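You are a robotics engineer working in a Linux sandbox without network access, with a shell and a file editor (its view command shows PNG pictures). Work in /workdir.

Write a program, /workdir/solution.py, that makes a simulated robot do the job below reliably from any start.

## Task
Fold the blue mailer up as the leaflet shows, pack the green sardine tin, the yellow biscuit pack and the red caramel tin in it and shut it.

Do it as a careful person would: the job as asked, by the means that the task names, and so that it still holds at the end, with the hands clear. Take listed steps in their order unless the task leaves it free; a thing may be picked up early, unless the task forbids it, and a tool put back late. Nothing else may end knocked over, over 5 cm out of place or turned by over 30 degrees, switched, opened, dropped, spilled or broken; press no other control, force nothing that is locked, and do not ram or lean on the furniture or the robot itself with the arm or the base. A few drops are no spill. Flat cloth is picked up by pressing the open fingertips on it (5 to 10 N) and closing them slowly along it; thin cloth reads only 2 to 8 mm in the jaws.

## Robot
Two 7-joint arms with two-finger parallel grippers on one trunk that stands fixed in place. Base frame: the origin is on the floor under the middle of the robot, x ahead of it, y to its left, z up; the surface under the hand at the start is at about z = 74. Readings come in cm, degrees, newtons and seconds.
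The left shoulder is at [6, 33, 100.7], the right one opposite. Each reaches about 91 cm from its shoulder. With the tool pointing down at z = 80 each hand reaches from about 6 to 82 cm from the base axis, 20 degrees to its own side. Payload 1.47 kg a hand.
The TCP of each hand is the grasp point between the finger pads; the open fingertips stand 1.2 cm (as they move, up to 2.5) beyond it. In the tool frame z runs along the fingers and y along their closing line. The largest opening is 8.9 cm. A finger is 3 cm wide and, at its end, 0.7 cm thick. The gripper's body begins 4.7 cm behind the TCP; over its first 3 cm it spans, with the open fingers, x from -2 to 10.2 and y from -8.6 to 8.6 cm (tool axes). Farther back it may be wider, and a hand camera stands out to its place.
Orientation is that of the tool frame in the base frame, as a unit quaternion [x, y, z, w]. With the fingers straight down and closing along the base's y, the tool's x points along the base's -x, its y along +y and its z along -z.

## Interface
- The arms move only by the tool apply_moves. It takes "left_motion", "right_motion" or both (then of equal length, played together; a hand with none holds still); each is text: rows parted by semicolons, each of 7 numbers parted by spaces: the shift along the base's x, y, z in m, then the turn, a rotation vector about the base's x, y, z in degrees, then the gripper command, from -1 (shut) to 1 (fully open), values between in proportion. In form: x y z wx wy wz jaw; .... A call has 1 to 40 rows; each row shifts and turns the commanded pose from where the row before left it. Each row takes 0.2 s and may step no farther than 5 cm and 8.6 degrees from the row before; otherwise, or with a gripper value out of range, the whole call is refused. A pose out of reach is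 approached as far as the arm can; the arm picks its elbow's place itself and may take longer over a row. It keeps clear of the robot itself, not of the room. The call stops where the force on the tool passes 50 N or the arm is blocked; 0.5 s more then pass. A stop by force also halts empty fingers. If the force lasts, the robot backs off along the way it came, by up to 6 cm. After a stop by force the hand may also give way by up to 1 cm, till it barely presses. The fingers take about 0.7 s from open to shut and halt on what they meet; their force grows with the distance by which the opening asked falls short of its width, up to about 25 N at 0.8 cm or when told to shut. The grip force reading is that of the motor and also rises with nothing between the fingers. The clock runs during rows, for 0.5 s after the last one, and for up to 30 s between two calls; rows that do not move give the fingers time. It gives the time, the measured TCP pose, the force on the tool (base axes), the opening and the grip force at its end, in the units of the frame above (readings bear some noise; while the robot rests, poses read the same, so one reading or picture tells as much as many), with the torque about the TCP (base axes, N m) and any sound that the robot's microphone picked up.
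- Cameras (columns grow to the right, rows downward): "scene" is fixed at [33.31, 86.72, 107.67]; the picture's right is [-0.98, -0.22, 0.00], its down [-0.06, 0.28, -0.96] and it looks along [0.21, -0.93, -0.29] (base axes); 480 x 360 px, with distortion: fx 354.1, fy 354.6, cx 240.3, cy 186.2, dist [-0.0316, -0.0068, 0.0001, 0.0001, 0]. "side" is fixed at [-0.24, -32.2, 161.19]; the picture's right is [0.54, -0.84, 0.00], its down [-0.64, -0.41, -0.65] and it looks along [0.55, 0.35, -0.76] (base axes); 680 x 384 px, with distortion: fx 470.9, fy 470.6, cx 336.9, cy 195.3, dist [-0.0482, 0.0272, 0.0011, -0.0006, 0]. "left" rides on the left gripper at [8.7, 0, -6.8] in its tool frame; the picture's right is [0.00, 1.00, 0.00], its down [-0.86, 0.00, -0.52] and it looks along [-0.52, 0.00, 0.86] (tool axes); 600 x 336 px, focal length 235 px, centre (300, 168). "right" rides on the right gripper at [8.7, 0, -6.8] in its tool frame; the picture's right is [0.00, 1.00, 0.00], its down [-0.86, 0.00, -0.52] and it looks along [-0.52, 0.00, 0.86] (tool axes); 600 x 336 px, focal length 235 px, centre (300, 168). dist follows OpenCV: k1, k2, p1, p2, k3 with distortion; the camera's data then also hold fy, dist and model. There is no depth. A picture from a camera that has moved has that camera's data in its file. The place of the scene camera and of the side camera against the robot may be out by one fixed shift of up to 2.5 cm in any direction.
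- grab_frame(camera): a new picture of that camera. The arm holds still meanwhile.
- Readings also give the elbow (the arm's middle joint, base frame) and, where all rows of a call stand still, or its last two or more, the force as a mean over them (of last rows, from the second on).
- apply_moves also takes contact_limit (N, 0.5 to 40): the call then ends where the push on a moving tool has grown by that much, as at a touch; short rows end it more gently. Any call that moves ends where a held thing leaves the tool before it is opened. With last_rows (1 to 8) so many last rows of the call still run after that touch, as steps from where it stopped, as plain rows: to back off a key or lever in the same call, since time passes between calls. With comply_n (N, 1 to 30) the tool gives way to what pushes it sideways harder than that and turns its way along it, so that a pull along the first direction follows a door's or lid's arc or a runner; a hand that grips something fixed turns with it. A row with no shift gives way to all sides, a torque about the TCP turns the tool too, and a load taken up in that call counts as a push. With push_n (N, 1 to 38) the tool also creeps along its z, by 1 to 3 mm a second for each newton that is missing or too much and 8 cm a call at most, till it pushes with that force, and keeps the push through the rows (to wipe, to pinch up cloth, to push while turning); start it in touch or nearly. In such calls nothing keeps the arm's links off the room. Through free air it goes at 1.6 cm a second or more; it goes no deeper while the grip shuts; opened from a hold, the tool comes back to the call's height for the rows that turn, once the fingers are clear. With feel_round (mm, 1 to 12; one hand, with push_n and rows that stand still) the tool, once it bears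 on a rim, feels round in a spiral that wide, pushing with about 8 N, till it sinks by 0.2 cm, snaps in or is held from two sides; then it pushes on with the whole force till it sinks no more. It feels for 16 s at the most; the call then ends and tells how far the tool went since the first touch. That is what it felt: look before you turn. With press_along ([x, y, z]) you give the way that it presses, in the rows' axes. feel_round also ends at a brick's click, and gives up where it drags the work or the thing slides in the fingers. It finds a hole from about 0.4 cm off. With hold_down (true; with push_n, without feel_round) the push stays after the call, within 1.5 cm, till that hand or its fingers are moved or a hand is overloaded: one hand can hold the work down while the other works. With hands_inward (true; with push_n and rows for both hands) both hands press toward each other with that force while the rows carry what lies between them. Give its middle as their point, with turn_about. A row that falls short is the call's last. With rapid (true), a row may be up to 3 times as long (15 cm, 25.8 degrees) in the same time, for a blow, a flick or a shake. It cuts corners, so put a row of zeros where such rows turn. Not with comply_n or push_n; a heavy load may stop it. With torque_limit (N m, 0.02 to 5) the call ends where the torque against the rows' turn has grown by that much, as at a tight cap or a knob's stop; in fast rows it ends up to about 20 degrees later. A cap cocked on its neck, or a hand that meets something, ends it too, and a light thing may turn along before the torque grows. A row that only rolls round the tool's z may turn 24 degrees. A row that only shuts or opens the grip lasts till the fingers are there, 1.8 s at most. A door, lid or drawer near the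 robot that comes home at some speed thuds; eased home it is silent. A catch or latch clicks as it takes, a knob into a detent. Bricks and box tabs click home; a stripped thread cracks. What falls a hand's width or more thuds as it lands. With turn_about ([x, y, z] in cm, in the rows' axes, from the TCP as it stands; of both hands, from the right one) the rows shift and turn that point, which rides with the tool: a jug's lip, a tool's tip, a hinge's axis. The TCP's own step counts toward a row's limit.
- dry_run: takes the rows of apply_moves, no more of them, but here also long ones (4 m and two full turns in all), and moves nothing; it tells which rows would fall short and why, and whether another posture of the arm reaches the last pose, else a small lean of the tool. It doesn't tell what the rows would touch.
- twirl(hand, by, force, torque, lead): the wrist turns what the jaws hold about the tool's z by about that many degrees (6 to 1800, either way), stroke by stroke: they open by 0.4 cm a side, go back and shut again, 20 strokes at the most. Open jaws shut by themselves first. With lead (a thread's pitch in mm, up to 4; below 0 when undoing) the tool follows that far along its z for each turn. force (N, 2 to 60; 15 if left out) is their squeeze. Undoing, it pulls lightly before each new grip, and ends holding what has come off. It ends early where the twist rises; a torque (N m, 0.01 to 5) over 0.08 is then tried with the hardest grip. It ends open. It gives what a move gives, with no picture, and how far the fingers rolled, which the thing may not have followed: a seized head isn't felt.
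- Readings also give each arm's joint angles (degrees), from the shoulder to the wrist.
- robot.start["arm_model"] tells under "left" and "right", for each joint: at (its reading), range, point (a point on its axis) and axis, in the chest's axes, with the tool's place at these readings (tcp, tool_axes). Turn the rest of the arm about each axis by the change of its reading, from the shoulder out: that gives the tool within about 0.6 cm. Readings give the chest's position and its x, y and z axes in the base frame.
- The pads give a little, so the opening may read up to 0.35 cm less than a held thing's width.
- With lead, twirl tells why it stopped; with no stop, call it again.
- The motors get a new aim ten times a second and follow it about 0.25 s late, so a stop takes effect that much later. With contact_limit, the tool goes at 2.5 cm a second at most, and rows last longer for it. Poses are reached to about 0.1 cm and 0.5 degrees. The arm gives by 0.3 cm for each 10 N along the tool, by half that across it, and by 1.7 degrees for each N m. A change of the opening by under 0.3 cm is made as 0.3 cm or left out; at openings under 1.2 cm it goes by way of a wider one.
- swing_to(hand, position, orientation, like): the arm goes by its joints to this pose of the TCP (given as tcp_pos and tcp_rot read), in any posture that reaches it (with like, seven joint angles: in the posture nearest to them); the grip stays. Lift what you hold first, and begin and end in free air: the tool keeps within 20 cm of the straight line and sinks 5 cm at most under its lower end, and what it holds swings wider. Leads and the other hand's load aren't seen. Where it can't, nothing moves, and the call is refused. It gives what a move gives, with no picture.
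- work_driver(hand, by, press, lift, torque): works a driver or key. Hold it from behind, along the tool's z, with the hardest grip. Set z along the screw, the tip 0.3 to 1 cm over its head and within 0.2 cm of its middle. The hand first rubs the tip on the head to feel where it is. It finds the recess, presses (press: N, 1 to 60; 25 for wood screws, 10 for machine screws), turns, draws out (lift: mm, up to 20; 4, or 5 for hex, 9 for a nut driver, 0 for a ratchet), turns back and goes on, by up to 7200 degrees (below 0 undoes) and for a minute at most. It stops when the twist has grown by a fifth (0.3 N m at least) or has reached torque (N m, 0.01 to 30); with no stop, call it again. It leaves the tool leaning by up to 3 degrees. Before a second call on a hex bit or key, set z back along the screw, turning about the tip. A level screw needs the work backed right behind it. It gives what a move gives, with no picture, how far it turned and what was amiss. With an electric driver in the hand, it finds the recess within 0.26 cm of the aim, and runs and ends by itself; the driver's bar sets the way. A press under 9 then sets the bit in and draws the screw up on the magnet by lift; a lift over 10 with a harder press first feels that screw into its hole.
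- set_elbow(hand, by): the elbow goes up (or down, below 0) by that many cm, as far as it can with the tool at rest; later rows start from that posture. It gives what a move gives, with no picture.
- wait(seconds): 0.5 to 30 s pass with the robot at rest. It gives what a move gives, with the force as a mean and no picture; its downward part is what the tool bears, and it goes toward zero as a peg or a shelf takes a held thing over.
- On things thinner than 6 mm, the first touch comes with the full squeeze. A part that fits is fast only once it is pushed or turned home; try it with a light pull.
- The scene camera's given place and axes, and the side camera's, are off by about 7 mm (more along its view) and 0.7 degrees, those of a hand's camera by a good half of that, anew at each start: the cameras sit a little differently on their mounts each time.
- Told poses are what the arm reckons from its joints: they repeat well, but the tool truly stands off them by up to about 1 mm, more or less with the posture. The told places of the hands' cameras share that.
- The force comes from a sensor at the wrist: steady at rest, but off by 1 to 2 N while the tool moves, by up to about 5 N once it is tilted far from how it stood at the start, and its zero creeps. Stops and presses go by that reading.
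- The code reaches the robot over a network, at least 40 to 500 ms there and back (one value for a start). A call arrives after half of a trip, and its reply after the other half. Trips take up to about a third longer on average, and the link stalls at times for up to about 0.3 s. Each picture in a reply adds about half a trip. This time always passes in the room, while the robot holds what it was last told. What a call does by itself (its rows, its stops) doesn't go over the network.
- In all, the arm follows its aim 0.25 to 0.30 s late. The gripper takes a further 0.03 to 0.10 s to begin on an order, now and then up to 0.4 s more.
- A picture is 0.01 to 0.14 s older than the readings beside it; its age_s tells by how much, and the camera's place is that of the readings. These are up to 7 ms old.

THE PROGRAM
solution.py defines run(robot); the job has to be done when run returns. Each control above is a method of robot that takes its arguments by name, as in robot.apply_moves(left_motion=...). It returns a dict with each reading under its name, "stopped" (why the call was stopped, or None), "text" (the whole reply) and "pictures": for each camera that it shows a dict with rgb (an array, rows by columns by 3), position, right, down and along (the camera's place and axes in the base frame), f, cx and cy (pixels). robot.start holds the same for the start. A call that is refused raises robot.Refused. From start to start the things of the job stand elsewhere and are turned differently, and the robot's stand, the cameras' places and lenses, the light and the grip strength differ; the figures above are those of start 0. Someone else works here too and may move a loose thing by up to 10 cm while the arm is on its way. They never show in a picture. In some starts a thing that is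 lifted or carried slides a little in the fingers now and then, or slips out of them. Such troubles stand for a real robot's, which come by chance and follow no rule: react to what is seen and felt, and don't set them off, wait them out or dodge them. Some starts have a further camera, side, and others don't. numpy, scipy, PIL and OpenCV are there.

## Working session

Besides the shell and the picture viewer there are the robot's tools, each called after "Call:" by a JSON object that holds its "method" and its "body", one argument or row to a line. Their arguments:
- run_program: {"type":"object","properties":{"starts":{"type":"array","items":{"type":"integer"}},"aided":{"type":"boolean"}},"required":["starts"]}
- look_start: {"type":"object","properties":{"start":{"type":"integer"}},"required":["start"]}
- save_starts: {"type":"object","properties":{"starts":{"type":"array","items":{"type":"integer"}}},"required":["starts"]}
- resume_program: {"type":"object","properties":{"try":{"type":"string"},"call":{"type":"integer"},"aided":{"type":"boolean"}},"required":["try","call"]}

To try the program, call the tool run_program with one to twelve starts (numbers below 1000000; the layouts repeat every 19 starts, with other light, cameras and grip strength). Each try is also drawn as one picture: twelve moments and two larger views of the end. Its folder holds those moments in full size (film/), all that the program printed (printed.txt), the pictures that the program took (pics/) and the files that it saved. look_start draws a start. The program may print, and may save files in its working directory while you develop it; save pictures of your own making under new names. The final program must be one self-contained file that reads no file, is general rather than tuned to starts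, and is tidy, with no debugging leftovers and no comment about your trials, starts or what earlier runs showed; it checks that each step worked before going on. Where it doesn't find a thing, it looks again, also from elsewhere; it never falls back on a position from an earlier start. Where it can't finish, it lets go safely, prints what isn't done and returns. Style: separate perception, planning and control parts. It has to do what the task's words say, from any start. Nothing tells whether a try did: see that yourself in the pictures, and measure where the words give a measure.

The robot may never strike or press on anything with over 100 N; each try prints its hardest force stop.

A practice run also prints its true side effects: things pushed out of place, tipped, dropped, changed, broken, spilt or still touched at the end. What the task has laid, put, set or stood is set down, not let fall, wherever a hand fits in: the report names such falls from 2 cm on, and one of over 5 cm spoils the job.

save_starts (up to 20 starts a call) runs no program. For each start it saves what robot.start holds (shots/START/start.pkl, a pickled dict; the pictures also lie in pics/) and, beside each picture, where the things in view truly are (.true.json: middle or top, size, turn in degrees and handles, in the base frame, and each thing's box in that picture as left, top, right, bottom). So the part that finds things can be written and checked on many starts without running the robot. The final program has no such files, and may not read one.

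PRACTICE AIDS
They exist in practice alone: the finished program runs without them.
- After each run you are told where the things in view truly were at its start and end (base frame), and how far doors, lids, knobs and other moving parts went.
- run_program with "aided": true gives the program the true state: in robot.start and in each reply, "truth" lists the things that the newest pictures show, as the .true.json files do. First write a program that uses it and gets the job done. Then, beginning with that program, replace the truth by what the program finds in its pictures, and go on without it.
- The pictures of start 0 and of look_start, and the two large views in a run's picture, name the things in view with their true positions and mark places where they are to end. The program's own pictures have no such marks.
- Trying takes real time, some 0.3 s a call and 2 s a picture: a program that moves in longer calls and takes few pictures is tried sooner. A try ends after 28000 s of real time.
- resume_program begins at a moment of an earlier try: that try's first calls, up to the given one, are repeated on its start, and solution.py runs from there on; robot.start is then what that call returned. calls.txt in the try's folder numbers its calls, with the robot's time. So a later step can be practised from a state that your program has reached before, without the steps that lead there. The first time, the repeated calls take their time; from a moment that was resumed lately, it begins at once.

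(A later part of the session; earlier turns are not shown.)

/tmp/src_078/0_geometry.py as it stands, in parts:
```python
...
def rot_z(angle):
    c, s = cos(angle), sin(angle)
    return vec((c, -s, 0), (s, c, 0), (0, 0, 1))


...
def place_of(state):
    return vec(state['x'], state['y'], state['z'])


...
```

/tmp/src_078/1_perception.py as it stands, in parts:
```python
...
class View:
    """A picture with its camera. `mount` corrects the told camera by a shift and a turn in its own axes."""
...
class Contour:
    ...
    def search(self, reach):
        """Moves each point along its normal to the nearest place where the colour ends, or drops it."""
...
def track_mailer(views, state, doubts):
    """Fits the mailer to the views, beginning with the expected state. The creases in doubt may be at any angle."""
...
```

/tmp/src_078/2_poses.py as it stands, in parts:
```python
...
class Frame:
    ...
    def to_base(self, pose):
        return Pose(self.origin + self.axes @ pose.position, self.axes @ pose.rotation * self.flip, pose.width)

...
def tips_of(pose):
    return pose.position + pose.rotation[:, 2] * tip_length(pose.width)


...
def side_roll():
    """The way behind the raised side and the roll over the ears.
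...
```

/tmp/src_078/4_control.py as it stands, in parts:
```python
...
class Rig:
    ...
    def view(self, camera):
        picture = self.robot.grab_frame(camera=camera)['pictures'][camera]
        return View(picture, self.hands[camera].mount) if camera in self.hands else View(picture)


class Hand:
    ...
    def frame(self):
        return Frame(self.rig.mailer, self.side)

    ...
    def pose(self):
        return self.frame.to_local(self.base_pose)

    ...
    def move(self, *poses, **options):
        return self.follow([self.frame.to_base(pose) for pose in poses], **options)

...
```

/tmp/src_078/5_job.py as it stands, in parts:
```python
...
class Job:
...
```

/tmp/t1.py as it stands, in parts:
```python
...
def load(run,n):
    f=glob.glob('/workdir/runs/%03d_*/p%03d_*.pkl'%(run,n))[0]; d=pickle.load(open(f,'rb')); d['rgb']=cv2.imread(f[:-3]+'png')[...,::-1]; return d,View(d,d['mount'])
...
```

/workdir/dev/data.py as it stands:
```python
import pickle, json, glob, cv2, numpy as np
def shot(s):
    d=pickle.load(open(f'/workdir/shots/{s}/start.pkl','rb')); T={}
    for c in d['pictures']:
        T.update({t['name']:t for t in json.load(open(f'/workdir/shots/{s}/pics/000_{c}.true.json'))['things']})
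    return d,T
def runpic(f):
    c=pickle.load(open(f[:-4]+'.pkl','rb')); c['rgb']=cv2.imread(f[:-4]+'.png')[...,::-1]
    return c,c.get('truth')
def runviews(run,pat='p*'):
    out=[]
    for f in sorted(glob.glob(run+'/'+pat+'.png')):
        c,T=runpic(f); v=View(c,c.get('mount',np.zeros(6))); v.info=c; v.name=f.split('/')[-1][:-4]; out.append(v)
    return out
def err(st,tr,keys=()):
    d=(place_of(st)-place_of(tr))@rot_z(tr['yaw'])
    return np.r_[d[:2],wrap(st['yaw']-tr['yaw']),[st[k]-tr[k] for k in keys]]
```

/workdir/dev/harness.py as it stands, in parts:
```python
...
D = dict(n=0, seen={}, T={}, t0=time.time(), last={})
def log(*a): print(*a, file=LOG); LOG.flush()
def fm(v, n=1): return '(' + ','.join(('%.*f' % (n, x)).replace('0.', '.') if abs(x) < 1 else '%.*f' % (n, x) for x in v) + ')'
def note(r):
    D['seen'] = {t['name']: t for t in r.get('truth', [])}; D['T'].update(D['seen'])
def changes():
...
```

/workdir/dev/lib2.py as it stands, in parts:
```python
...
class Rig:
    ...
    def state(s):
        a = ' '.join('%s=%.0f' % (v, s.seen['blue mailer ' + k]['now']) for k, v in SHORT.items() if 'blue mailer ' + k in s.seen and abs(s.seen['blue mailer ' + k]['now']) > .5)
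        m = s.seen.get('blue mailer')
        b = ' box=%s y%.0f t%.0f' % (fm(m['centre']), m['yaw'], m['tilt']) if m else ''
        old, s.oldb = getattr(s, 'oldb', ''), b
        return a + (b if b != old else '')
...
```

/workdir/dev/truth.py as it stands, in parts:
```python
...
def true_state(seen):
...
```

View /tmp/m.png

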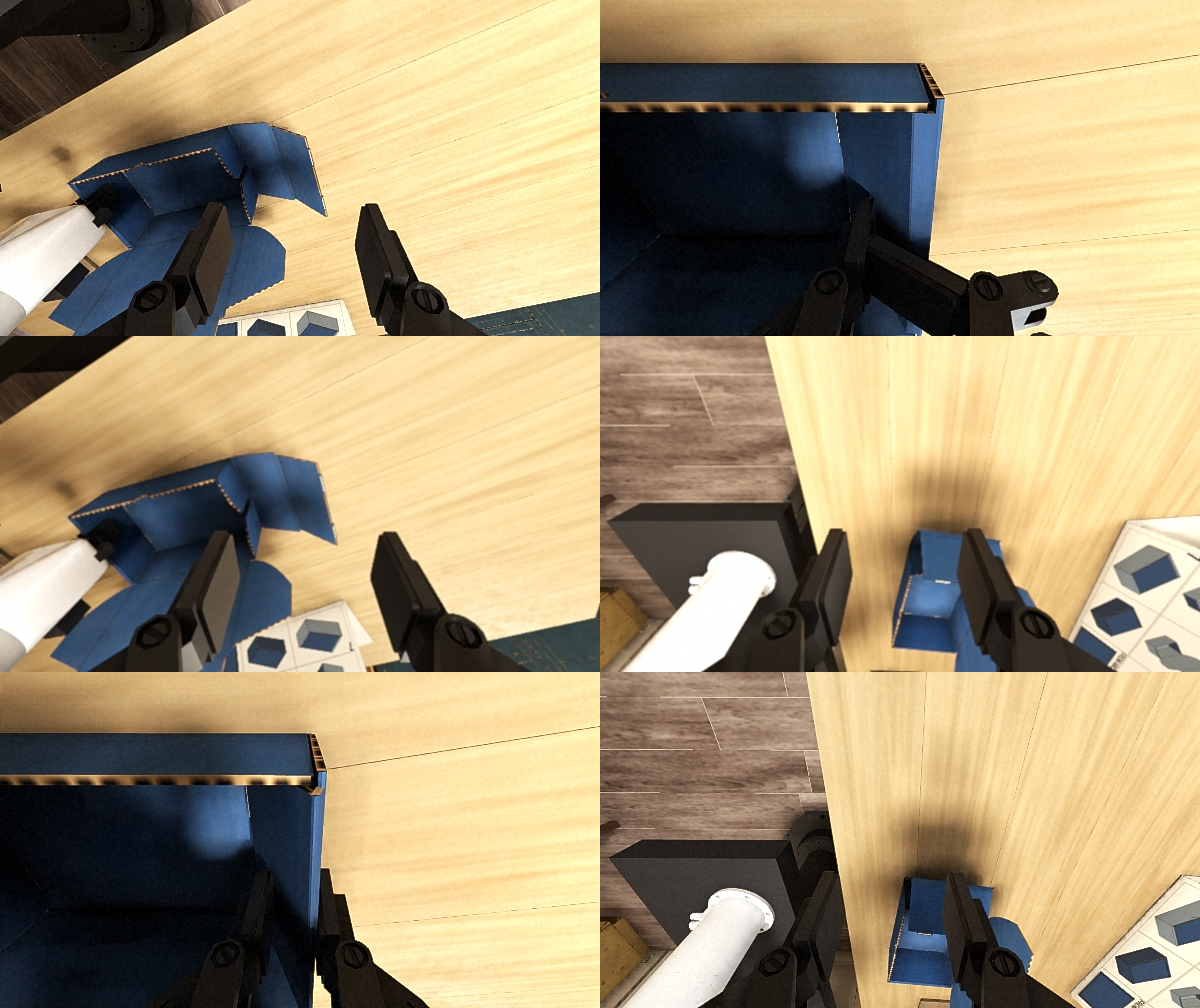

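```bash
cd /workdir; tail -8 dev/harness.py; cat dev/truth.py | head -40; cat runs/078_start107/pics/276_left.json | head -c 600; echo; sed -n 232,240p runs/079_start107/calls.txt | tr '\n' ';'; ./V 079_start105 243 252; grep -h -A1 -E 'lock_side.* l:\(11\.[0-9],-?\.[0-9],11' runs/07[27]*/log.txt | grep -v '^--' | sed -E 's/  */ /g; s/ r:f\([^)]*\)//; s/stopped in row//; s/lock_side:[0-9]+ //' | cut -c1-110 | paste - - | cut -c1-200
```

```text
    for c in ('scene', 'left', 'right'): job.rig.view(c)
    _clear(job)
Job.__init__, Job.steps, Job.clear_hands = init, steps, clear_hands
def run(robot):
    note(robot.start)
    try: _run(robot); checkpoint(D['job'], 'end')
    except Enough: pass
    except Exception: log(traceback.format_exc()[-1500:]); print(traceback.format_exc()[-500:])
NAMES = {'front wall': 'front', 'back wall': 'back', 'lid': 'lid', 'tuck flap': 'tuck'}
for _s in SIDES:
    NAMES.update({f'{_s} {k}': f'{_s} {k}' for k in ('front ear', 'back ear', 'outer wall', 'wall top', 'inner wall')})
    NAMES[f'{_s} lid wing'] = f'{_s} wing'
SHORT = {'front': 'F', 'back': 'B', 'lid': 'L', 'tuck': 'T'}
for _s in SIDES:
    SHORT.update({f'{_s} {k}': _s[0] + v for k, v in (('front ear', 'fe'), ('back ear', 'be'), ('outer wall', 'o'), ('wall top', 't'), ('inner wall', 'i'), ('wing', 'w'))})
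def true_state(seen):
    st = {v: seen['blue mailer ' + k]['now'] for k, v in NAMES.items() if 'blue mailer ' + k in seen}
    P, Q = [], []
    for n, q in (('back wall', (0, 6.65)), ('front wall', (0, -6.65)), ('right outer wall', (10.82, 0)), ('left outer wall', (-10.82, 0))):
        if 'blue mailer ' + n in seen: P.append(seen['blue mailer ' + n]['pivot'][:2]); Q.append(q)
    m = seen.get('blue mailer')
    if m: P.append(m['centre'][:2]); Q.append((0, 0))
    if not P: return st
    p = np.array(P) @ [1, 1j]; q = np.array(Q) @ [1, 1j]
    e = ((p - p.mean()) * np.conj(q - q.mean())).sum()
    for n, sg in (('back wall', 1), ('front wall', -1), ('right outer wall', 1j), ('left outer wall', -1j)):
        if 'blue mailer ' + n in seen: e += 30 * sg * (np.array(seen['blue mailer ' + n]['axis'][:2]) @ [1, 1j])
    if m: e += 30 * np.exp(1j * np.radians(m['yaw']))
    e /= abs(e); o = p.mean() - e * q.mean()
    st.update(x=o.real, y=o.imag, z=74.0, yaw=np.degrees(np.angle(e)))
    return st
def overlay(shape, state, view, scale=2, img=None):
    if img is None: img = cv2.resize(np.uint8(255 * (view.rgb / 255) ** .7)[..., ::-1], None, fx=scale, fy=scale, interpolation=cv2.INTER_CUBIC)
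    m = cv2.resize(silhouette(shape, state, view) * 255, None, fx=scale, fy=scale)
    cv2.drawContours(img, cv2.findContours(np.uint8(m > 127), cv2.RETR_LIST, cv2.CHAIN_APPROX_NONE)[0], -1, (255, 255, 255), 1)
    c = Contour(shape, state, view, 4)
    if len(c.chosen):
        for p, r in zip(c.found, c.misses(*shape.frames(state))):
            cv2.circle(img, tuple(np.int32((p + .5) * scale)), 2, (0, 255, 0) if abs(r) < 1.5 else (0, 0, 255), -1)
    return img
{"position": [31.62, 56.47, 107.91], "right": [0.4022, 0.9155, 0.0027], "down": [0.7829, -0.3454, 0.5176], "along": [0.4748, -0.2061, -0.8557], "f": 235.1, "cx": 300.0, "cy": 168.0, "age_s": 0.103}
232 607.8 s swing_to;233 610.9 s apply_moves;234 615.8 s apply_moves;235 620.5 s apply_moves;236 620.8 s grab_frame;237 623.4 s apply_moves;238 625.3 s apply_moves;239 626.4 s apply_moves;240 628.6 s apply_moves;#243 hold r:(10.5,-2.5,4.1) f(0,-1,0) w0.95 | box(44.0,30.2,74.2) y-99 t0 
#244 hold r:(10.4,-2.5,4.1) f(4,-1,11) w0.95
#245 look l:(22.0,-8.0,25.3) f(0,0,0) q[-31,-16,0,126,0,70,125] r:f(3,-1,10)
 fit#246 0.85 n194 err(-.06,.07) 0.2 rt 79/88 ri 101/93 (0.1s)
#247 lock_s l:(26.2,-10.0,22.5) f(0,0,-1) q[4,2,-49,112,13,84,122] r:f(3,-2,9)
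#248 lock_s l:(28.1,.0,4.5) f(0,0,0) w0.00 r:f(4,-1,10)
#249 lock_s l:(11.7,-.1,11.7) f(0,0,0) r:f(3,-1,9) | lfe=90 lbe=90 lo=88 lt=11 li=31 
#250 lock_s l:(10.1,.0,4.4) f(-4,-1,2) w2.01 r:f(1,-1,9) | lo=90 lt=23 li=136 
#252 lock_s l:(10.3,.1,3.0) f(0,1,0) w1.79 r:f(1,-1,10) | lt=40 li=128 !! r5 LEFT
#258 l:(11.7,.0,11.7) f(1,-0,2) | lfe=89 lbe=89 lo=85 lt=9 li=40 	#259 l:(10.2,.2,4.6) f(-2,-1,5) w2.04 | lo=90 lt=21 li=137 
#236 l:(11.7,.0,11.7) f(0,-1,1) | lfe=90 lbe=89 lo=88 lt=10 li=31 	#237 l:(10.0,.1,4.5) f(-5,-1,3) w1.95 | lo=90 lt=24 li=135 
#256 l:(11.7,.0,11.7) f(1,0,1) | lfe=90 lbe=90 lo=89 lt=10 li=31 	#257 l:(10.2,.1,4.4) f(-4,-0,3) w1.95 | lo=90 lt=24 li=136 
#243 l:(11.7,-.1,11.7) f(1,0,1) | lfe=90 lbe=89 lo=88 lt=10 li=33 	#244 l:(10.1,.0,4.4) f(-4,-0,3) w1.92 | lo=90 lt=26 li=134 
#231 l:(11.7,.0,11.8) f(0,-0,2) | lfe=90 lbe=89 lo=87 lt=8 li=35 box(44.2,30.5,74.2) y-99 t0 	#232 l:(10.0,.1,4.6) f(-5,0,4) w2.09 | lo=90 lt=19 li=138 
#285 l:(11.7,-.0,11.7) f(0,-1,1) | lfe=89 lbe=89 lo=84 lt=13 li=37 	#286 l:(10.2,.0,4.4) f(-4,-1,0) w2.08 | lo=90 lt=21 li=137 
#234 l:(11.7,-.0,11.7) f(0,-0,1) | lfe=90 lbe=89 lo=88 lt=10 li=31 	#235 l:(10.0,.1,4.5) f(-6,-0,3) w2.05 | lo=90 lt=21 li=137 
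#235 l:(11.8,-.0,11.7) f(1,0,0) | lfe=90 lbe=89 lo=87 lt=8 li=34 	#236 l:(10.1,.0,4.4) f(-5,-0,3) w2.08 | lo=90 lt=20 li=137 
#243 l:(11.7,-.0,11.7) f(1,-0,1) | lfe=90 lbe=90 lo=88 lt=8 li=34 	#244 l:(10.1,.0,4.5) f(-4,0,5) w2.13 | lo=90 lt=18 li=138 
#236 l:(11.7,.0,11.7) f(0,1,0) | lfe=90 lbe=89 lo=88 lt=11 li=32 	#237 l:(10.1,.1,4.6) f(-4,0,4) w2.07 | lo=90 lt=19 li=137 
#232 l:(11.8,-.0,11.7) f(1,1,1) | lfe=89 lbe=89 lo=84 lt=12 li=36 box(44.2,30.3,74.2) y-99 t0 	#233 l:(10.2,.2,4.6) f(-3,0,6) w2.04 | lo=90 lt=20 li=137 
#248 l:(11.7,.0,11.7) f(-0,0,0) | lfe=89 lbe=89 lo=85 lt=9 li=39 box(44.2,30.5,74.2) y-98 t0 	#249 l:(10.1,.1,4.5) f(-5,1,4) w2.13 | lo=90 lt=18 li=138 
#326 l:(11.7,-.0,11.7) f(0,1,1) | lbe=89 lo=87 lt=8 li=35 	#327 l:(10.1,.0,4.4) f(-5,-0,3) w2.20 | lfe=90 lo=90 lt=17 li=138 
#250 l:(11.7,.1,11.7) f(0,-1,0) | lfe=90 lbe=89 lo=88 lt=11 li=30 	#251 l:(10.1,.1,4.4) f(-5,-1,2) w2.08 | lo=90 lt=22 li=136 
#246 l:(11.7,.0,11.7) f(0,0,-0) | lfe=90 lbe=90 lo=89 lt=11 li=30 	#247 l:(10.1,.1,4.5) f(-3,-0,3) w1.99 | lt=22 li=136 
#259 l:(11.7,-.0,11.7) f(1,-0,1) | lfe=89 lbe=89 lo=86 lt=9 li=37 	#260 l:(10.1,.0,4.4) f(-5,-1,4) w2.00 | lo=90 lt=22 li=136 box(44.2,30.4,74.1) y-99 t0 
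#240 l:(11.8,-.1,11.8) f(1,-3,0) | lfe=89 lbe=89 lo=84 lt=9 li=38 	#241 l:(10.1,-.0,4.4) f(-4,-2,2) w2.17 | lo=90 lt=19 li=138 box(45.3,31.5,74.1) y-98 t0 
#254 l:(11.7,.0,11.7) f(1,-1,0) | lfe=90 lbe=90 lo=89 lt=11 li=28 	#255 l:(10.0,.0,4.4) f(-5,-1,2) w1.97 | lt=24 li=135 
#245 l:(11.8,.0,11.7) f(0,1,1) | lfe=90 lbe=89 lo=88 lt=8 li=34 	#246 l:(10.0,-.0,4.4) f(-7,0,2) w2.05 | lo=90 lt=22 li=136 box(44.3,30.5,74.1) y-99 t0 
#581 l:(11.7,.1,11.7) f(-0,0,2) | lbe=89 lo=87 lt=11 li=33 	#582 l:(10.1,.0,4.5) f(-5,0,2) w2.04 | lfe=90 lo=90 lt=23 li=136 box(44.5,30.5,74.1) y-98 t0 
```

```bash
cd /workdir; cat dev/env.py; python3 - <<'EOF'
exec(open('/workdir/dev/env.py').read())
import json,pickle
for run,twin,pic in (('078_start107','079_start107','276_left'),('078_start105','079_start105','285_left')):
    ck=pickle.load(open(f'runs/{twin}/ck_lock_left_side.pkl','rb'))
    c=json.load(open(f'runs/{run}/pics/{pic}.json')); c['rgb']=cv2.imread(f'runs/{run}/pics/{pic}.png')[...,::-1]
    v=View(c,ck['hands']['left'][0]); fit=track_mailer([v],ck['mailer'],[])
    print(run,fit.share,fit.support,{k:round(x,2) for k,x in fit.state.items()})
    pickle.dump(fit.state,open(f'/workdir/dev/state_{run}.pkl','wb'))
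EOF
```

```text
import sys, glob, time
sys.path.insert(0,'/workdir/dev')
for _f in sorted(glob.glob('/workdir/src/*.py'))+['/workdir/dev/truth.py','/workdir/dev/data.py']:
    exec(compile(open(_f).read(),_f,'exec'))
np.set_printoptions(precision=2,suppress=True,linewidth=200)
078_start107 0.8705357142857143 195 {'front': 88.1, 'back': 88.28, 'lid': -0.4, 'tuck': 1.51, 'left front ear': 83.59, 'left back ear': 85.64, 'left wing': 0.1, 'left outer wall': 29.48, 'left wall top': 1.75, 'left inner wall': 21.45, 'right front ear': 90.0, 'right back ear': 90.0, 'right wing': 1.01, 'right outer wall': 88.24, 'right wall top': 79.51, 'right inner wall': 101.0, 'z': 74.0, 'yaw': -98.55, 'x': 44.31, 'y': 30.08}
078_start105 0.8716814159292036 197 {'front': 88.47, 'back': 87.84, 'lid': 0.17, 'tuck': 0.24, 'left front ear': 83.05, 'left back ear': 87.69, 'left wing': -0.65, 'left outer wall': 25.49, 'left wall top': 1.69, 'left inner wall': 22.19, 'right front ear': 90.0, 'right back ear': 90.0, 'right wing': -0.6, 'right outer wall': 88.93, 'right wall top': 79.62, 'right inner wall': 101.0, 'z': 74.0, 'yaw': -98.99, 'x': 44.19, 'y': 30.24}
```

```bash
cd /workdir; cat > dev/extra.py <<'EOF'
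def run(robot):
    note(robot.start)
    try:
        job = Job(robot); rig = job.rig; rig.mailer = pickle.load(open('/workdir/dev/state_078_start107.pkl', 'rb'))
        hand = job.left; entry, roll = side_roll(); hand.base_aim = hand.frame.to_base(roll[8])
        tr = true_state(D['T']); log('err', fm((place_of(rig.mailer) - place_of(tr)) @ rot_z(tr['yaw']), 2), rig.mailer['yaw'] - tr['yaw'], fm(tips_of(hand.pose), 2), fm(tips_of(hand.aim), 2), hand.pose.width, changes())
        rig.view('scene')
        def experiment():
            for k, p in enumerate(roll[9:]):
                hand.move(p, step=0.6); log('   a', 50 + 10 * k, 'aim', fm(tips_of(p), 2), round(p.width, 2)); rig.view('scene'); rig.view('left')
        experiment()
    except Exception: log(traceback.format_exc()[-1500:]); print(traceback.format_exc()[-500:])
EOF
./B none 079_start107 lock_left_side
```

```text
runs/079_start107
==== lock_left_side at #223 t=587 real=1339
```

Call:
{"method": "resume_program", "body": {
  "try": "078_start107",
  "call": 236,
  "aided": true
}}

```text
start 107: the program ran to its end; ended at 649 s after 40 calls; force stops 0; side effects: gift mailer right side is still touched; gift mailer right inner is still touched; gift mailer left inner is still touched; gift mailer left side is still touched; picture: runs/080_start107/film.png
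truly, at the start (base frame, cm): blue mailer middle [49.9, 24.8, 74.1], turned -59.0 degrees; green sardine tin middle [48.9, -27.6, 76.0], turned -6.0 degrees; blue mailer inside top [50.3, 25.0, 74.3], turned -59.0 degrees; yellow biscuit pack middle [50.0, -18.2, 76.0], turned -6.0 degrees; red caramel tin middle [51.0, -9.0, 76.0], turned -6.0 degrees; goods board middle [50.0, -17.7, 74.5], turned -6.0 degrees; blue mailer back wall middle [58.8, 30.2, 74.1], turned to -0.0 degrees (shut 90.0, open 0.0); blue mailer front wall middle [41.0, 19.5, 74.1], turned to 0.0 degrees (shut 90.0, open 0.0); blue mailer left outer wall middle [42.4, 37.3, 74.1], turned to 0.0 degrees (shut 90.0, open 0.0); blue mailer left back ear middle [51.7, 41.7, 74.1], turned to 0.0 degrees (shut 90.0, open 0.0); blue mailer left front ear middle [34.1, 31.1, 74.1], turned to -0.0 degrees (shut 90.0, open 0.0); blue mailer left wall top middle [40.3, 40.8, 74.1], turned to 0.0 degrees (shut 90.0, open 0.0); blue mailer right outer wall middle [57.5, 12.3, 74.1], turned to 0.0 degrees (shut 90.0, open 0.0); blue mailer right back ear middle [65.7, 18.5, 74.1], turned to 0.0 degrees (shut 90.0, open 0.0); blue mailer right front ear middle [48.1, 7.9, 74.1], turned to -0.0 degrees (shut 90.0, open 0.0); blue mailer left inner wall middle [38.2, 44.3, 74.1], turned to 0.0 degrees (shut 90.0, open 0.0)
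truly, at the end (base frame, cm): blue mailer middle [44.3, 30.0, 74.1], turned -99.0 degrees; green sardine tin middle [48.9, -27.6, 76.0], turned -6.0 degrees; blue mailer inside top [44.7, 29.9, 74.3], turned -99.0 degrees; yellow biscuit pack middle [50.0, -18.2, 76.0], turned -6.0 degrees; red caramel tin middle [51.0, -9.0, 76.0], turned -6.0 degrees; blue mailer left wall top middle [45.8, 40.3, 81.6], turned to 98.9 degrees (shut 90.0, open 0.0); blue mailer right wall top middle [42.7, 19.7, 81.7], turned to 87.3 degrees (shut 90.0, open 0.0); blue mailer right front ear middle [39.1, 20.2, 77.7], turned to 89.9 degrees (shut 90.0, open 0.0); blue mailer left outer wall middle [45.9, 40.7, 77.9], turned to 90.3 degrees (shut 90.0, open 0.0); blue mailer right inner wall middle [42.7, 20.0, 78.0], turned to 93.0 degrees (shut 90.0, open 0.0); blue mailer right outer wall middle [42.6, 19.3, 77.9], turned to 90.3 degrees (shut 90.0, open 0.0); blue mailer left inner wall middle [45.6, 38.8, 78.0], turned to 62.0 degrees (shut 90.0, open 0.0); blue mailer left back ear middle [49.5, 39.8, 77.8], turned to 90.0 degrees (shut 90.0, open 0.0); blue mailer left front ear middle [42.3, 40.9, 77.7], turned to 90.0 degrees (shut 90.0, open 0.0); blue mailer right back ear middle [46.3, 19.1, 77.8], turned to 89.9 degrees (shut 90.0, open 0.0); blue mailer left lid wing middle [53.1, 41.3, 88.2], turned to -1.1 degrees (shut 90.0, open 0.0)
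truly, parts that move: blue mailer back wall turns from 90 (shut) to 0 (open) degrees: -0 at the start, -0 to 89.4 on the way, 88.8 at the end; blue mailer front wall turns from 90 (shut) to 0 (open) degrees: 0 at the start, 0 to 136.8 on the way, 91 at the end; blue mailer left outer wall turns from 90 (shut) to 0 (open) degrees: 0 at the start, 0 to 90.3 on the way, 90.3 at the end; blue mailer left back ear turns from 90 (shut) to 0 (open) degrees: 0 at the start, -5.1 to 149.2 on the way, 90 at the end; blue mailer left front ear turns from 90 (shut) to 0 (open) degrees: -0 at the start, -4.2 to 153.1 on the way, 90 at the end; blue mailer left wall top turns from 90 (shut) to 0 (open) degrees: 0 at the start, 0 to 99.2 on the way, 98.9 at the end; blue mailer right outer wall turns from 90 (shut) to 0 (open) degrees: 0 at the start, 0 to 90.4 on the way, 90.3 at the end; blue mailer right back ear turns from 90 (shut) to 0 (open) degrees: 0 at the start, -5.1 to 146.6 on the way, 89.9 at the end
```

```bash
cd /workdir; cut -c1-150 runs/080_start107/log.txt; ls runs/080_start107 | grep png | tr '\n' ' '
```

```text
err (.21,.14,.00) 0.016133564069676254 (11.73,.03,11.71) (11.72,-.00,11.66) 8.88 lfe=88 lbe=87 lo=56 lt=6 li=22 rfe=90 rbe=90 ro=90 rt=87 ri=93 box(44
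#225  l:(10.7,.0,10.6) f(1,-0,1) r:f(2,-1,10) | lo=62 
   a 50 aim (10.66,-.00,10.55) 8.87
#228  l:(10.7,.1,10.0) f(6,-3,10) r:f(2,-1,10) | lt=8 li=23 
   a 60 aim (10.19,-.00,9.57) 8.87
#231  l:(10.5,.3,9.9) f(12,-6,21) r:f(4,-1,11) | lt=10 
   a 70 aim (9.30,-.00,8.79) 8.87
#234  l:(10.9,.5,9.3) f(19,-5,28) r:f(5,-1,10) | lo=54 lt=15 li=27 box(44.3,30.0,74.1) y-99 t0 
   a 80 aim (9.20,-.00,7.79) 8.87
#236 pic | lo=58 lt=17 li=31
#237  l:(10.9,.5,8.4) f(19,-5,26) r:f(6,-1,11) | lo=52 lt=37 li=20 
   a 90 aim (9.16,-.00,6.88) 8.62
#238 pic | lt=47 li=11
#239 pic | lt=50 li=8
#240  l:(9.2,.3,6.9) f(1,2,4) w8.00 r:f(6,-1,11) | lbe=88 lo=76 lt=86 li=18 
   a 100 aim (9.11,-.00,6.48) 7.65
#241 pic | li=20
#243  l:(9.0,.1,6.3) f(1,1,4) w6.92 r:f(6,-1,10) | lo=84 li=24 
   a 110 aim (8.99,-.00,6.02) 6.61
#246  l:(8.9,.1,5.9) f(0,1,4) w5.84 r:f(5,-1,10) | lo=89 lt=90 
   a 120 aim (8.93,-.00,5.58) 5.51
#249  l:(9.3,.1,5.6) f(5,-2,8) w5.04 r:f(5,-1,10) | lfe=90 lt=96 li=31 
   a 130 aim (9.05,-.00,5.17) 4.61
#252  l:(9.8,.2,5.4) f(8,-3,12) w4.44 r:f(5,-1,10) | lt=99 li=41 
   a 140 aim (9.35,-.00,4.84) 3.92
#255  l:(10.2,.2,5.1) f(10,-0,9) w4.04 r:f(6,-1,11) | li=56 
   a 150 aim (9.67,-.00,4.47) 3.2
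#258  l:(10.4,.2,4.9) f(7,-1,9) w3.88 r:f(6,-1,11) | li=62 
   a 160 aim (10.03,-.00,4.34) 2.42
#261  l:(10.4,.2,4.9) f(-0,-2,10) w3.84 r:f(6,-1,11) |  
   a 170 aim (10.37,-.00,4.35) 1.68
film.png p224_scene.png p226_scene.png p227_left.png p229_scene.png p230_left.png p232_scene.png p233_left.png p235_scene.png p236_left.png p238_scene.png p239_left.png p241_scene.png p242_left.png p244_scene.png p245_left.png p247_scene.png p248_left.png p250_scene.png p251_left.png p253_scene.png p254_left.png p256_scene.png p257_left.png p259_scene.png p260_left.png p262_scene.png p263_left.png 
```

```bash
cd /workdir; python3 - <<'EOF'
import glob,re,pickle
import numpy as np
rows=[]
for f in sorted(glob.glob('runs/0[67]*/log.txt')):
    st={}; lines=open(f).read().split('\n'); prev=None
    for l in lines:
        if not l.startswith('#'): continue
        before=dict(st)
        if '|' in l:
            for k,v in re.findall(r'\b(\w+)=(-?\d+)',l.split('|',1)[1]): st[k]=int(v)
        m=re.match(r'#\d+ lock_side:\d+ ([lr]):\((11\.\d),-?\.\d,11\.\d\)',l)
        if m:
            s=m[1]
            rows.append((f.split('/')[1],s,before.get(s+'fe'),before.get(s+'be'),before.get(s+'o'),before.get(s+'i'),st.get(s+'o'),st.get(s+'t'),st.get(s+'i')))
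for s in 'rl':
    a=np.array([r[2:] for r in rows if r[1]==s],float)
    print(s,len(a)); print(' mean',np.nanmean(a,0).round(1),'\n min',np.nanmin(a,0),'\n max',np.nanmax(a,0))
    print(' corr with bend',[round(np.corrcoef(a[:,k],a[:,5]+a[:,6])[0,1],2) for k in range(4)])
    print(' bends',sorted((a[:,5]+a[:,6]).astype(int)))
for r in sorted(rows,key=lambda r:-r[7]-r[8])[:10]: print(r)
EOF
./V 079_start103 19 150 140 | cut -c1-140 | head -110
```

```text
r 52
 mean [84.1 82.8 28.8 21.  87.1 10.1 35.7] 
 min [78. 77. 16. 18. 79.  7. 30.] 
 max [90. 90. 90. 92. 90. 88. 92.]
 corr with bend [np.float64(0.2), np.float64(0.28), np.float64(0.7), np.float64(0.99)]
 bends [np.int64(37), np.int64(37), np.int64(39), np.int64(39), np.int64(39), np.int64(39), np.int64(40), np.int64(40), np.int64(40), np.int64(40), np.int64(40), np.int64(40), np.int64(40), np.int64(40), np.int64(41), np.int64(41), np.int64(41), np.int64(41), np.int64(41), np.int64(41), np.int64(41), np.int64(41), np.int64(41), np.int64(42), np.int64(42), np.int64(42), np.int64(42), np.int64(42), np.int64(42), np.int64(42), np.int64(42), np.int64(42), np.int64(42), np.int64(43), np.int64(43), np.int64(43), np.int64(43), np.int64(44), np.int64(44), np.int64(44), np.int64(44), np.int64(44), np.int64(44), np.int64(46), np.int64(47), np.int64(51), np.int64(55), np.int64(55), np.int64(56), np.int64(56), np.int64(57), np.int64(180)]
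l 52
 mean [85.6 82.2 26.  18.9 87.3  9.6 33.5] 
 min [82. 76. 15. 17. 83.  8. 28.] 
 max [89. 88. 79. 30. 89. 14. 40.]
 corr with bend [np.float64(-0.18), np.float64(-0.16), np.float64(-0.28), np.float64(0.08)]
 bends [np.int64(39), np.int64(40), np.int64(40), np.int64(40), np.int64(41), np.int64(41), np.int64(41), np.int64(41), np.int64(41), np.int64(41), np.int64(41), np.int64(41), np.int64(41), np.int64(41), np.int64(41), np.int64(42), np.int64(42), np.int64(42), np.int64(42), np.int64(42), np.int64(42), np.int64(42), np.int64(42), np.int64(42), np.int64(42), np.int64(42), np.int64(42), np.int64(43), np.int64(43), np.int64(43), np.int64(43), np.int64(43), np.int64(43), np.int64(43), np.int64(43), np.int64(43), np.int64(44), np.int64(44), np.int64(44), np.int64(44), np.int64(45), np.int64(45), np.int64(45), np.int64(46), np.int64(46), np.int64(47), np.int64(48), np.int64(48), np.int64(48), np.int64(49), np.int64(50), np.int64(50)]
('067_start5', 'r', 90, 90, 90, 92, 90, 88, 92)
('067_start3', 'r', 82, 78, 19, 23, 79, 11, 46)
('068_start11', 'r', 81, 89, 17, 24, 79, 11, 45)
('068_start17', 'r', 81, 81, 17, 25, 80, 10, 46)
('068_start15', 'r', 80, 77, 18, 24, 80, 10, 45)
('068_start18', 'r', 80, 84, 20, 19, 81, 14, 41)
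('068_start13', 'r', 78, 80, 16, 23, 83, 10, 41)
('068_start1', 'l', 84, 78, 19, 19, 83, 14, 36)
('072_start30', 'l', 87, 86, 31, 19, 84, 13, 37)
('072_start16', 'l', 86, 82, 26, 20, 85, 9, 40)
 good#19 bis err(.19,-.04,.00) 0
 good#19 car err(.17,-.71,.00) 0
 good#19 sar err(-.27,.16,.00) -1
==== fold_front_wall at #19 t=41 real=50
#20 look l:(22.0,-7.9,26.1) f(0,0,0) q[-13,5,-1,103,0,72,116]
 fit#21 0.89 n248 err(-.05,-.09) -0.2 (0.0s)
 station (48.7,22.9,-125.1) -> (43.0,28.0,-79.0) 0.2s
#22 make_w r:(40.5,15.3,26.0) f(0,0,0) q[23,-25,1,134,0,71,113]
#23 bring_ l:(14.6,.0,13.5) f(0,0,0) q[-6,13,4,115,-1,52,-126]
#24 bring_ l:(14.6,-.0,1.5) f(0,0,0)
#25 bring_ l:(14.6,.0,.3) f(0,0,1) | !! r6 TOUCH
#26 bring_ l:(14.0,-13.5,.2) f(7,2,18) | box(47.3,26.8,74.1) y-96 t0 
#27 bring_ l:(11.1,-18.3,.1) f(-4,-9,26) | box(47.2,28.3,74.2) y-79 t0 
#28 bring_ l:(14.6,.0,4.7) f(0,0,0) | !! r3 LEFT
#29 bring_ l:(14.5,.5,13.0) f(0,0,0)
#30 look l:(22.0,-8.0,26.0) f(0,0,0) q[-32,-37,1,142,1,75,144]
 fit#31 0.88 n241 err(-.04,.04) 0.2 (0.0s)
 station (47.3,28.4,-78.8) -> (43.0,28.0,-79.0) 0.2s
#32 make_w r:(39.7,-17.4,26.0) f(0,0,0) q[29,-20,2,130,0,71,120]
#33 bring_ l:(14.6,.0,13.5) f(0,0,0) q[-8,-7,-6,139,-1,48,-92]
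#34 bring_ l:(14.6,.0,1.5) f(0,0,0)
#35 bring_ l:(14.6,.0,.3) f(0,-1,1) | !! r7 TOUCH
#36 bring_ l:(15.4,-4.0,.1) f(6,-5,24) | box(44.4,28.4,74.1) y-77 t0 
#37 bring_ l:(14.6,-.1,4.6) f(0,0,0) | !! r3 LEFT
#38 bring_ l:(14.5,.4,13.0) f(0,0,0)
#39 look l:(22.1,-8.0,26.0) f(0,0,0) q[-33,-37,1,142,1,75,144]
 fit#40 0.88 n245 err(-.03,.05) 0.2 (0.0s)
#41 pin_bl l:(.7,3.0,14.5) f(0,1,0) q[-10,-4,-2,139,45,54,-29]
#42 pin_bl l:(.0,3.1,1.5) f(0,1,1) w0.00
#43 pin_bl l:(.0,3.0,.5) f(0,1,2) w0.00 | !! r6 TOUCH
#44 pin_bl l:(.1,3.0,.4) f(-2,0,28) w0.00
#45 pin_bl l:(.1,3.0,.4) f(-1,5,28) w0.00
#46 look r:(22.0,-8.1,26.1) f(0,0,0) q[-8,17,63,99,-16,74,-150] l:f(-1,5,28)
 fit#47 0.77 n216 err(-.11,.06) 0.0 (0.1s)
#48 pry_up r:(26.1,-10.1,22.0) f(0,0,0) q[48,0,-3,116,-2,61,124] l:f(-1,5,28)
#49 pry_up r:(6.6,-10.4,12.3) f(0,0,0) l:f(-1,5,28)
#50 pry_up r:(6.5,-10.4,1.0) f(0,0,0) l:f(-1,5,28)
#51 pry_up r:(6.5,-10.4,.1) f(0,-1,1) l:f(-1,5,28) | !! r5 TOUCH
#52 pry_up r:(6.4,-10.0,.0) f(7,-21,9) l:f(0,5,28)
#53 pry_up r:(6.4,-10.0,.0) f(3,-18,-1) l:f(-1,5,29)
#54 pry_up r:(6.5,-9.1,1.3) f(0,0,0) l:f(-1,5,27)
#55 pry_up r:(6.6,-11.2,1.4) f(0,1,0) l:f(-1,5,28)
 fit#56 0.61 n27 err(-.09,.02) -0.1 F 1/-0 (0.1s)
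#57 pry_up r:(6.6,-10.5,.9) f(0,0,0) l:f(-1,5,28)
#58 pry_up r:(6.5,-10.6,.1) f(0,0,0) l:f(-1,5,28) | !! r5 TOUCH
#59 pry_up r:(6.3,-8.8,.5) f(0,-4,7) l:f(-1,5,27)
#60 pry_up r:(6.6,-8.6,.8) f(0,0,0) l:f(-1,5,28)
#61 pry_up r:(6.5,-8.6,1.4) f(0,0,0) l:f(-1,5,28)
#62 pry_up r:(6.6,-8.5,1.8) f(0,0,0) l:f(-1,5,28)
#63 pry_up r:(6.6,-8.3,2.2) f(0,0,0) l:f(-1,5,28)
#64 pry_up r:(6.5,-8.2,2.7) f(0,0,0) l:f(-1,5,27)
#65 pry_up r:(6.6,-8.0,3.2) f(0,0,0) l:f(-1,5,28)
#66 pry_up r:(6.6,-7.7,3.7) f(0,0,0) l:f(-1,5,27)
#67 pry_up r:(6.6,-7.4,4.2) f(0,0,0) l:f(-1,5,27)
#68 pry_up r:(6.7,-9.6,5.2) f(0,0,0) l:f(-1,5,28)
 fit#69 0.81 n63 err(-.14,.03) -0.1 F 0/-0 (0.1s)
#70 pry_up r:(6.6,-10.3,1.1) f(0,0,0) l:f(0,5,28)
#71 pry_up r:(6.6,-10.3,.1) f(0,-1,1) l:f(-1,5,27) | !! r5 TOUCH
#72 pry_up r:(6.5,-8.6,.4) f(1,-1,5) l:f(0,3,31)
#73 pry_up r:(6.6,-8.7,.7) f(0,0,0) l:f(-1,5,27)
#74 pry_up r:(6.5,-8.7,1.2) f(0,0,0) l:f(-1,5,27)
#75 pry_up r:(6.5,-8.6,1.7) f(0,0,0) l:f(-1,5,27)
#76 pry_up r:(6.5,-8.5,2.1) f(0,0,0) l:f(-1,5,28)
#77 pry_up r:(6.5,-8.3,2.6) f(0,0,0) l:f(-1,5,27)
#78 pry_up r:(6.5,-8.1,3.1) f(0,0,0) l:f(-1,5,28)
#79 pry_up r:(6.5,-7.8,3.6) f(0,0,0) l:f(-1,5,27)
#80 pry_up r:(6.5,-7.6,4.0) f(0,0,0) l:f(-1,5,27)
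#81 pry_up r:(6.5,-9.7,5.1) f(0,0,0) l:f(-1,5,28)
 fit#82 0.79 n62 err(-.15,.00) -0.1 F 0/-0 (0.1s)
#83 pry_up r:(6.5,-10.4,.9) f(0,0,0) l:f(-1,5,28)
#84 pry_up r:(6.5,-10.4,.1) f(0,0,1) l:f(-1,5,28) | !! r5 TOUCH
#85 pry_up r:(6.5,-10.0,.0) f(8,-21,10) l:f(-1,6,26)
#86 pry_up r:(6.5,-10.0,.1) f(3,-17,-1) l:f(-1,6,27)
#87 pry_up r:(6.6,-8.9,1.2) f(0,0,0) l:f(-1,5,27)
#88 pry_up r:(6.5,-11.1,1.5) f(0,0,0) l:f(-1,4,28)
 fit#89 0.62 n28 err(-.08,.02) -0.2 F -1/-0 (0.1s)
#90 pry_up r:(6.5,-10.4,1.0) f(0,0,0) l:f(-1,4,28)
#91 pry_up r:(6.5,-10.4,.1) f(0,0,0) l:f(-1,5,28) | !! r5 TOUCH
#92 pry_up r:(6.4,-9.6,.2) f(4,-12,6) l:f(0,5,27)
#93 pry_up r:(6.4,-9.6,.4) f(1,-11,0) l:f(-1,5,27)
#94 pry_up r:(6.4,-9.5,.9) f(1,-11,-1) l:f(-1,5,27) | F=6 
#95 pry_up r:(6.4,-9.5,1.3) f(1,-12,-1) l:f(-1,5,27) | F=9 
#96 pry_up r:(6.4,-9.4,1.8) f(1,-12,-1) l:f(-1,6,27) | F=12 
#97 pry_up r:(6.4,-9.3,2.2) f(1,-11,-1) l:f(-1,6,27) | F=16 
#98 pry_up r:(6.4,-9.1,2.7) f(3,-13,1) l:f(-1,6,27) | F=20 
#99 pry_up r:(6.4,-8.8,3.4) f(1,-12,1) l:f(-1,6,27) | F=25 
#100 pry_up r:(6.4,-8.5,4.0) f(4,-13,3) l:f(-1,6,26) | F=30 
#101 pry_up r:(6.6,-9.6,5.0) f(0,0,0) l:f(-1,6,27) | F=9 
 fit#102 0.83 n59 err(-.19,-.06) -0.0 F 6/9 (0.1s)
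TROUBLE could not lift the front off the table
#106 clear_ l:(4.4,2.1,5.5) f(0,1,0) w0.00 | box(43.8,28.8,74.2) y-77 t0 
#107 clear_ l:(4.4,2.1,23.4) f(0,0,0) w0.00
#108 clear_ l:(34.0,1.4,24.8) f(0,0,0) q[-39,-9,-3,119,0,70,48]
#109 clear_ r:(6.6,-10.1,13.0) f(0,0,0)
#110 clear_ r:(6.6,-10.1,24.0) f(0,0,0)
#111 clear_ r:(39.5,-15.8,26.0) f(0,0,0) q[30,-20,2,129,1,71,121]
 fit#113 0.75 n415 err(-.14,.02) 0.0 (0.1s)
#114 look l:(22.0,-8.0,24.7) f(0,0,0) q[-33,-37,1,142,1,75,146]
 fit#115 0.79 n221 err(-.05,-.03) -0.0 F 9/9 B -0/0 lo 1/-0 li 0/0 (0.3s)
#116 look r:(22.0,-8.0,26.0) f(0,0,0) q[-7,16,62,99,-15,74,-150]
 fit#117 0.88 n246 err(-.07,.06) -0.1 F 9/9 rfe -6/0 ro -0/0 ri 0/0 (0.3s)
==== fold_front_wall_again at #117 t=213 real=388
#118 look l:(22.0,-8.0,24.8) f(0,0,0) q[-33,-36,1,142,1,75,146]
 fit#119 0.80 n226 err(-.03,.02) 0.1 (0.0s)
#120 pin_bl l:(-.0,3.0,13.5) f(0,1,0) q[-11,-6,-2,140,45,54,-29]
#121 pin_bl l:(.1,3.0,1.5) f(0,1,1) w0.00
#122 pin_bl l:(.0,3.0,.6) f(0,0,2) w0.00 | !! r6 TOUCH
#123 pin_bl l:(.0,3.0,.4) f(-1,-2,30) w0.00
#124 pin_bl l:(.0,3.0,.4) f(-3,6,30) w0.00
#125 look r:(22.0,-8.1,26.0) f(0,0,0) q[-7,16,62,99,-15,74,-150] l:f(-3,6,30)
```

```bash
cd /workdir; python3 - <<'EOF'
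import glob,re,collections
res=collections.defaultdict(list)
for f in sorted(glob.glob('runs/0[67]*/log.txt')):
    step=None; n=collections.Counter()
    for l in open(f):
        m=re.match(r'==== (\w+)',l)
        if m: step=m[1]
        if 'pry_up' in l and 'as much' not in l and 'TOUCH' in l: n[step]+=1
    for k,v in n.items(): res[k].append(v)
for k,v in res.items(): print(k,sorted(collections.Counter(v).items()))
# first contact rows of front pries
for f in sorted(glob.glob('runs/07[279]*/log.txt')):
    L=[l for l in open(f)]; step=None
    for i,l in enumerate(L):
        m=re.match(r'==== (\w+)',l)
        if m: step=m[1]
        if step and step.startswith('fold_front') and 'pry_up' in l and 'TOUCH' in l:
            g=lambda s:re.search(r'r:\([^)]*\) f\([^)]*\)',s)[0][2:] if re.search(r'r:\([^)]*\) f\([^)]*\)',s) else '-'
            j=next(k for k in range(i,len(L)) if 'fit#' in L[k])
            print(f.split('/')[1][4:],g(L[i]),g(L[i+1]),g(L[i+2]),g(L[i+3]),re.search(r'F \S+',L[j])[0] if 'F ' in L[j] else '')
EOF
```

```text
fold_front_wall [(1, 46), (2, 6), (5, 1)]
fold_back_wall [(1, 52), (2, 1)]
prepare_right_side [(1, 52), (2, 1)]
prepare_left_side [(1, 52)]
start16 (6.5,-10.5,.2) f(0,-0,0) (6.4,-9.6,.1) f(4,-14,6) (6.4,-9.6,.4) f(2,-12,0) (6.4,-9.5,1.0) f(1,-10,-1) F 5/10
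start16 (6.4,-10.4,.2) f(0,0,0) (6.4,-9.3,.1) f(3,-9,4) (6.4,-9.2,.6) f(1,-8,1) (6.4,-9.1,1.1) f(2,-10,1) F 28/16
start20 (6.5,-10.4,.2) f(0,-0,0) (6.4,-9.6,.1) f(5,-15,5) (6.4,-9.6,.4) f(3,-13,-0) (6.4,-9.5,1.1) f(2,-10,-1) F 31/10
start24 (6.5,-10.4,.3) f(0,-0,0) (6.4,-9.5,.2) f(3,-11,3) (6.4,-9.5,.6) f(1,-10,-0) (6.4,-9.4,1.1) f(1,-11,-1) F 26/0
start24 (6.6,-10.4,.3) f(-0,0,-0) (6.5,-9.5,.2) f(4,-11,4) (6.5,-9.5,.5) f(3,-11,-1) (6.5,-9.4,1.2) f(1,-9,-1) F 22/10
start25 (6.5,-10.5,.4) f(0,1,0) (6.4,-9.5,.3) f(3,-15,6) (6.4,-9.4,.5) f(2,-12,-0) (6.4,-9.4,1.2) f(1,-9,-1) F 23/10
start28 (6.6,-10.4,.4) f(0,0,0) (6.4,-9.8,.3) f(6,-15,7) (6.4,-9.6,.6) f(4,-12,-0) (6.4,-9.5,1.2) f(1,-10,-1) F 15/10
start30 (6.5,-10.5,.3) f(-0,1,0) (6.5,-9.7,.2) f(5,-13,5) (6.5,-9.7,.5) f(4,-13,0) (6.5,-9.6,1.2) f(2,-9,-1) F 10/10
start31 (6.5,-10.4,.3) f(0,0,1) (6.4,-9.8,.2) f(6,-17,6) (6.4,-9.6,.5) f(2,-12,-0) (6.5,-9.6,1.0) f(3,-12,0) F 23/10
start32 (6.5,-10.3,.3) f(0,-0,-0) (6.5,-9.5,.2) f(5,-11,4) (6.5,-9.5,.6) f(3,-11,-0) (6.5,-9.5,1.1) f(3,-11,-1) F 10/10
start33 (6.6,-10.4,.2) f(-0,-0,0) (6.5,-9.6,.2) f(6,-14,5) (6.5,-9.6,.4) f(3,-12,0) (6.5,-9.6,1.0) f(2,-11,-0) F 10/10
start34 (6.5,-10.5,.3) f(0,-0,0) (6.4,-9.7,.2) f(4,-15,5) (6.4,-9.5,.6) f(1,-11,-0) (6.5,-9.5,1.2) f(2,-12,-0) F 9/10
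start39 (6.4,-10.4,.2) f(-0,-0,0) (6.5,-9.6,.2) f(3,-14,6) (6.5,-9.5,.5) f(2,-12,-0) (6.5,-9.5,1.1) f(1,-11,-1) F 9/10
start40 (6.5,-10.4,.3) f(0,0,0) (6.4,-9.5,.2) f(3,-12,5) (6.4,-9.5,.6) f(1,-10,-0) (6.4,-9.4,1.1) f(2,-12,-1) F 8/9
start41 (6.5,-10.4,.2) f(-0,-0,0) (6.4,-9.6,.2) f(5,-14,6) (6.4,-9.6,.5) f(2,-12,-0) (6.4,-9.5,1.1) f(2,-10,-1) F 8/10
start42 (6.6,-10.4,.3) f(0,0,1) (6.4,-9.8,.2) f(6,-15,6) (6.4,-9.7,.5) f(4,-13,0) (6.4,-9.7,1.1) f(3,-11,-0) F 10/11
start43 (6.5,-10.4,.3) f(0,0,0) (6.4,-9.6,.2) f(3,-11,4) (6.4,-9.5,.7) f(1,-11,-0) (6.5,-9.5,1.1) f(2,-11,-1) F 9/10
start44 (6.5,-10.5,.3) f(0,0,-0) (6.5,-9.5,.2) f(5,-17,7) (6.5,-9.5,.3) f(3,-13,-1) (6.5,-9.4,1.0) f(3,-10,-2) F 10/10
start45 (6.5,-10.5,.0) f(-0,0,0) (6.5,-9.5,.0) f(8,-15,7) (6.5,-9.5,.3) f(3,-10,-1) (6.4,-9.5,.7) f(4,-12,-1) F 9/10
start46 (6.5,-10.4,.1) f(-0,-0,0) (6.4,-9.7,.2) f(4,-14,7) (6.4,-9.7,.3) f(2,-13,-1) (6.4,-9.7,.9) f(1,-10,-1) F 7/10
start46 (6.5,-10.4,.1) f(-0,-0,0) (6.4,-10.0,.0) f(10,-23,10) (6.4,-10.0,.0) f(6,-21,0) (6.4,-9.3,1.2) f(-1,-5,0) F 10/14
start47 (6.6,-10.5,.3) f(-0,0,0) (6.4,-9.7,.2) f(4,-14,5) (6.4,-9.6,.5) f(2,-12,-0) (6.4,-9.6,1.2) f(2,-10,-1) F 9/10
start48 (6.6,-10.5,.2) f(-0,0,0) (6.5,-9.6,.2) f(5,-14,5) (6.5,-9.6,.5) f(3,-12,-1) (6.5,-9.5,1.1) f(3,-10,-1) F 10/10
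start103 (6.5,-10.4,.1) f(0,-1,1) (6.4,-10.0,.0) f(7,-21,9) (6.4,-10.0,.0) f(3,-18,-1) (6.5,-9.1,1.3) f(0,0,0) F 1/-0
start103 (6.5,-10.6,.1) f(-0,0,0) (6.3,-8.8,.5) f(0,-4,7) (6.6,-8.6,.8) f(0,0,-0) (6.5,-8.6,1.4) f(-0,0,-0) F 0/-0
start103 (6.6,-10.3,.1) f(0,-1,1) (6.5,-8.6,.4) f(1,-1,5) (6.6,-8.7,.7) f(-0,0,-0) (6.5,-8.7,1.2) f(0,0,0) F 0/-0
start103 (6.5,-10.4,.1) f(0,-0,1) (6.5,-10.0,.0) f(8,-21,10) (6.5,-10.0,.1) f(3,-17,-1) (6.6,-8.9,1.2) f(-0,-0,0) F -1/-0
start103 (6.5,-10.4,.1) f(-0,-0,0) (6.4,-9.6,.2) f(4,-12,6) (6.4,-9.6,.4) f(1,-11,-0) (6.4,-9.5,.9) f(1,-11,-1) F 6/9
start105 (6.5,-10.4,.3) f(0,0,0) (6.4,-9.7,.2) f(5,-15,5) (6.4,-9.7,.5) f(4,-13,-0) (6.4,-9.6,1.2) f(2,-9,-1) F 9/10
start107 (6.6,-10.5,.3) f(0,-0,0) (6.4,-9.7,.2) f(6,-15,6) (6.4,-9.6,.6) f(2,-12,-0) (6.4,-9.6,1.2) f(2,-11,-1) F 27/11
```

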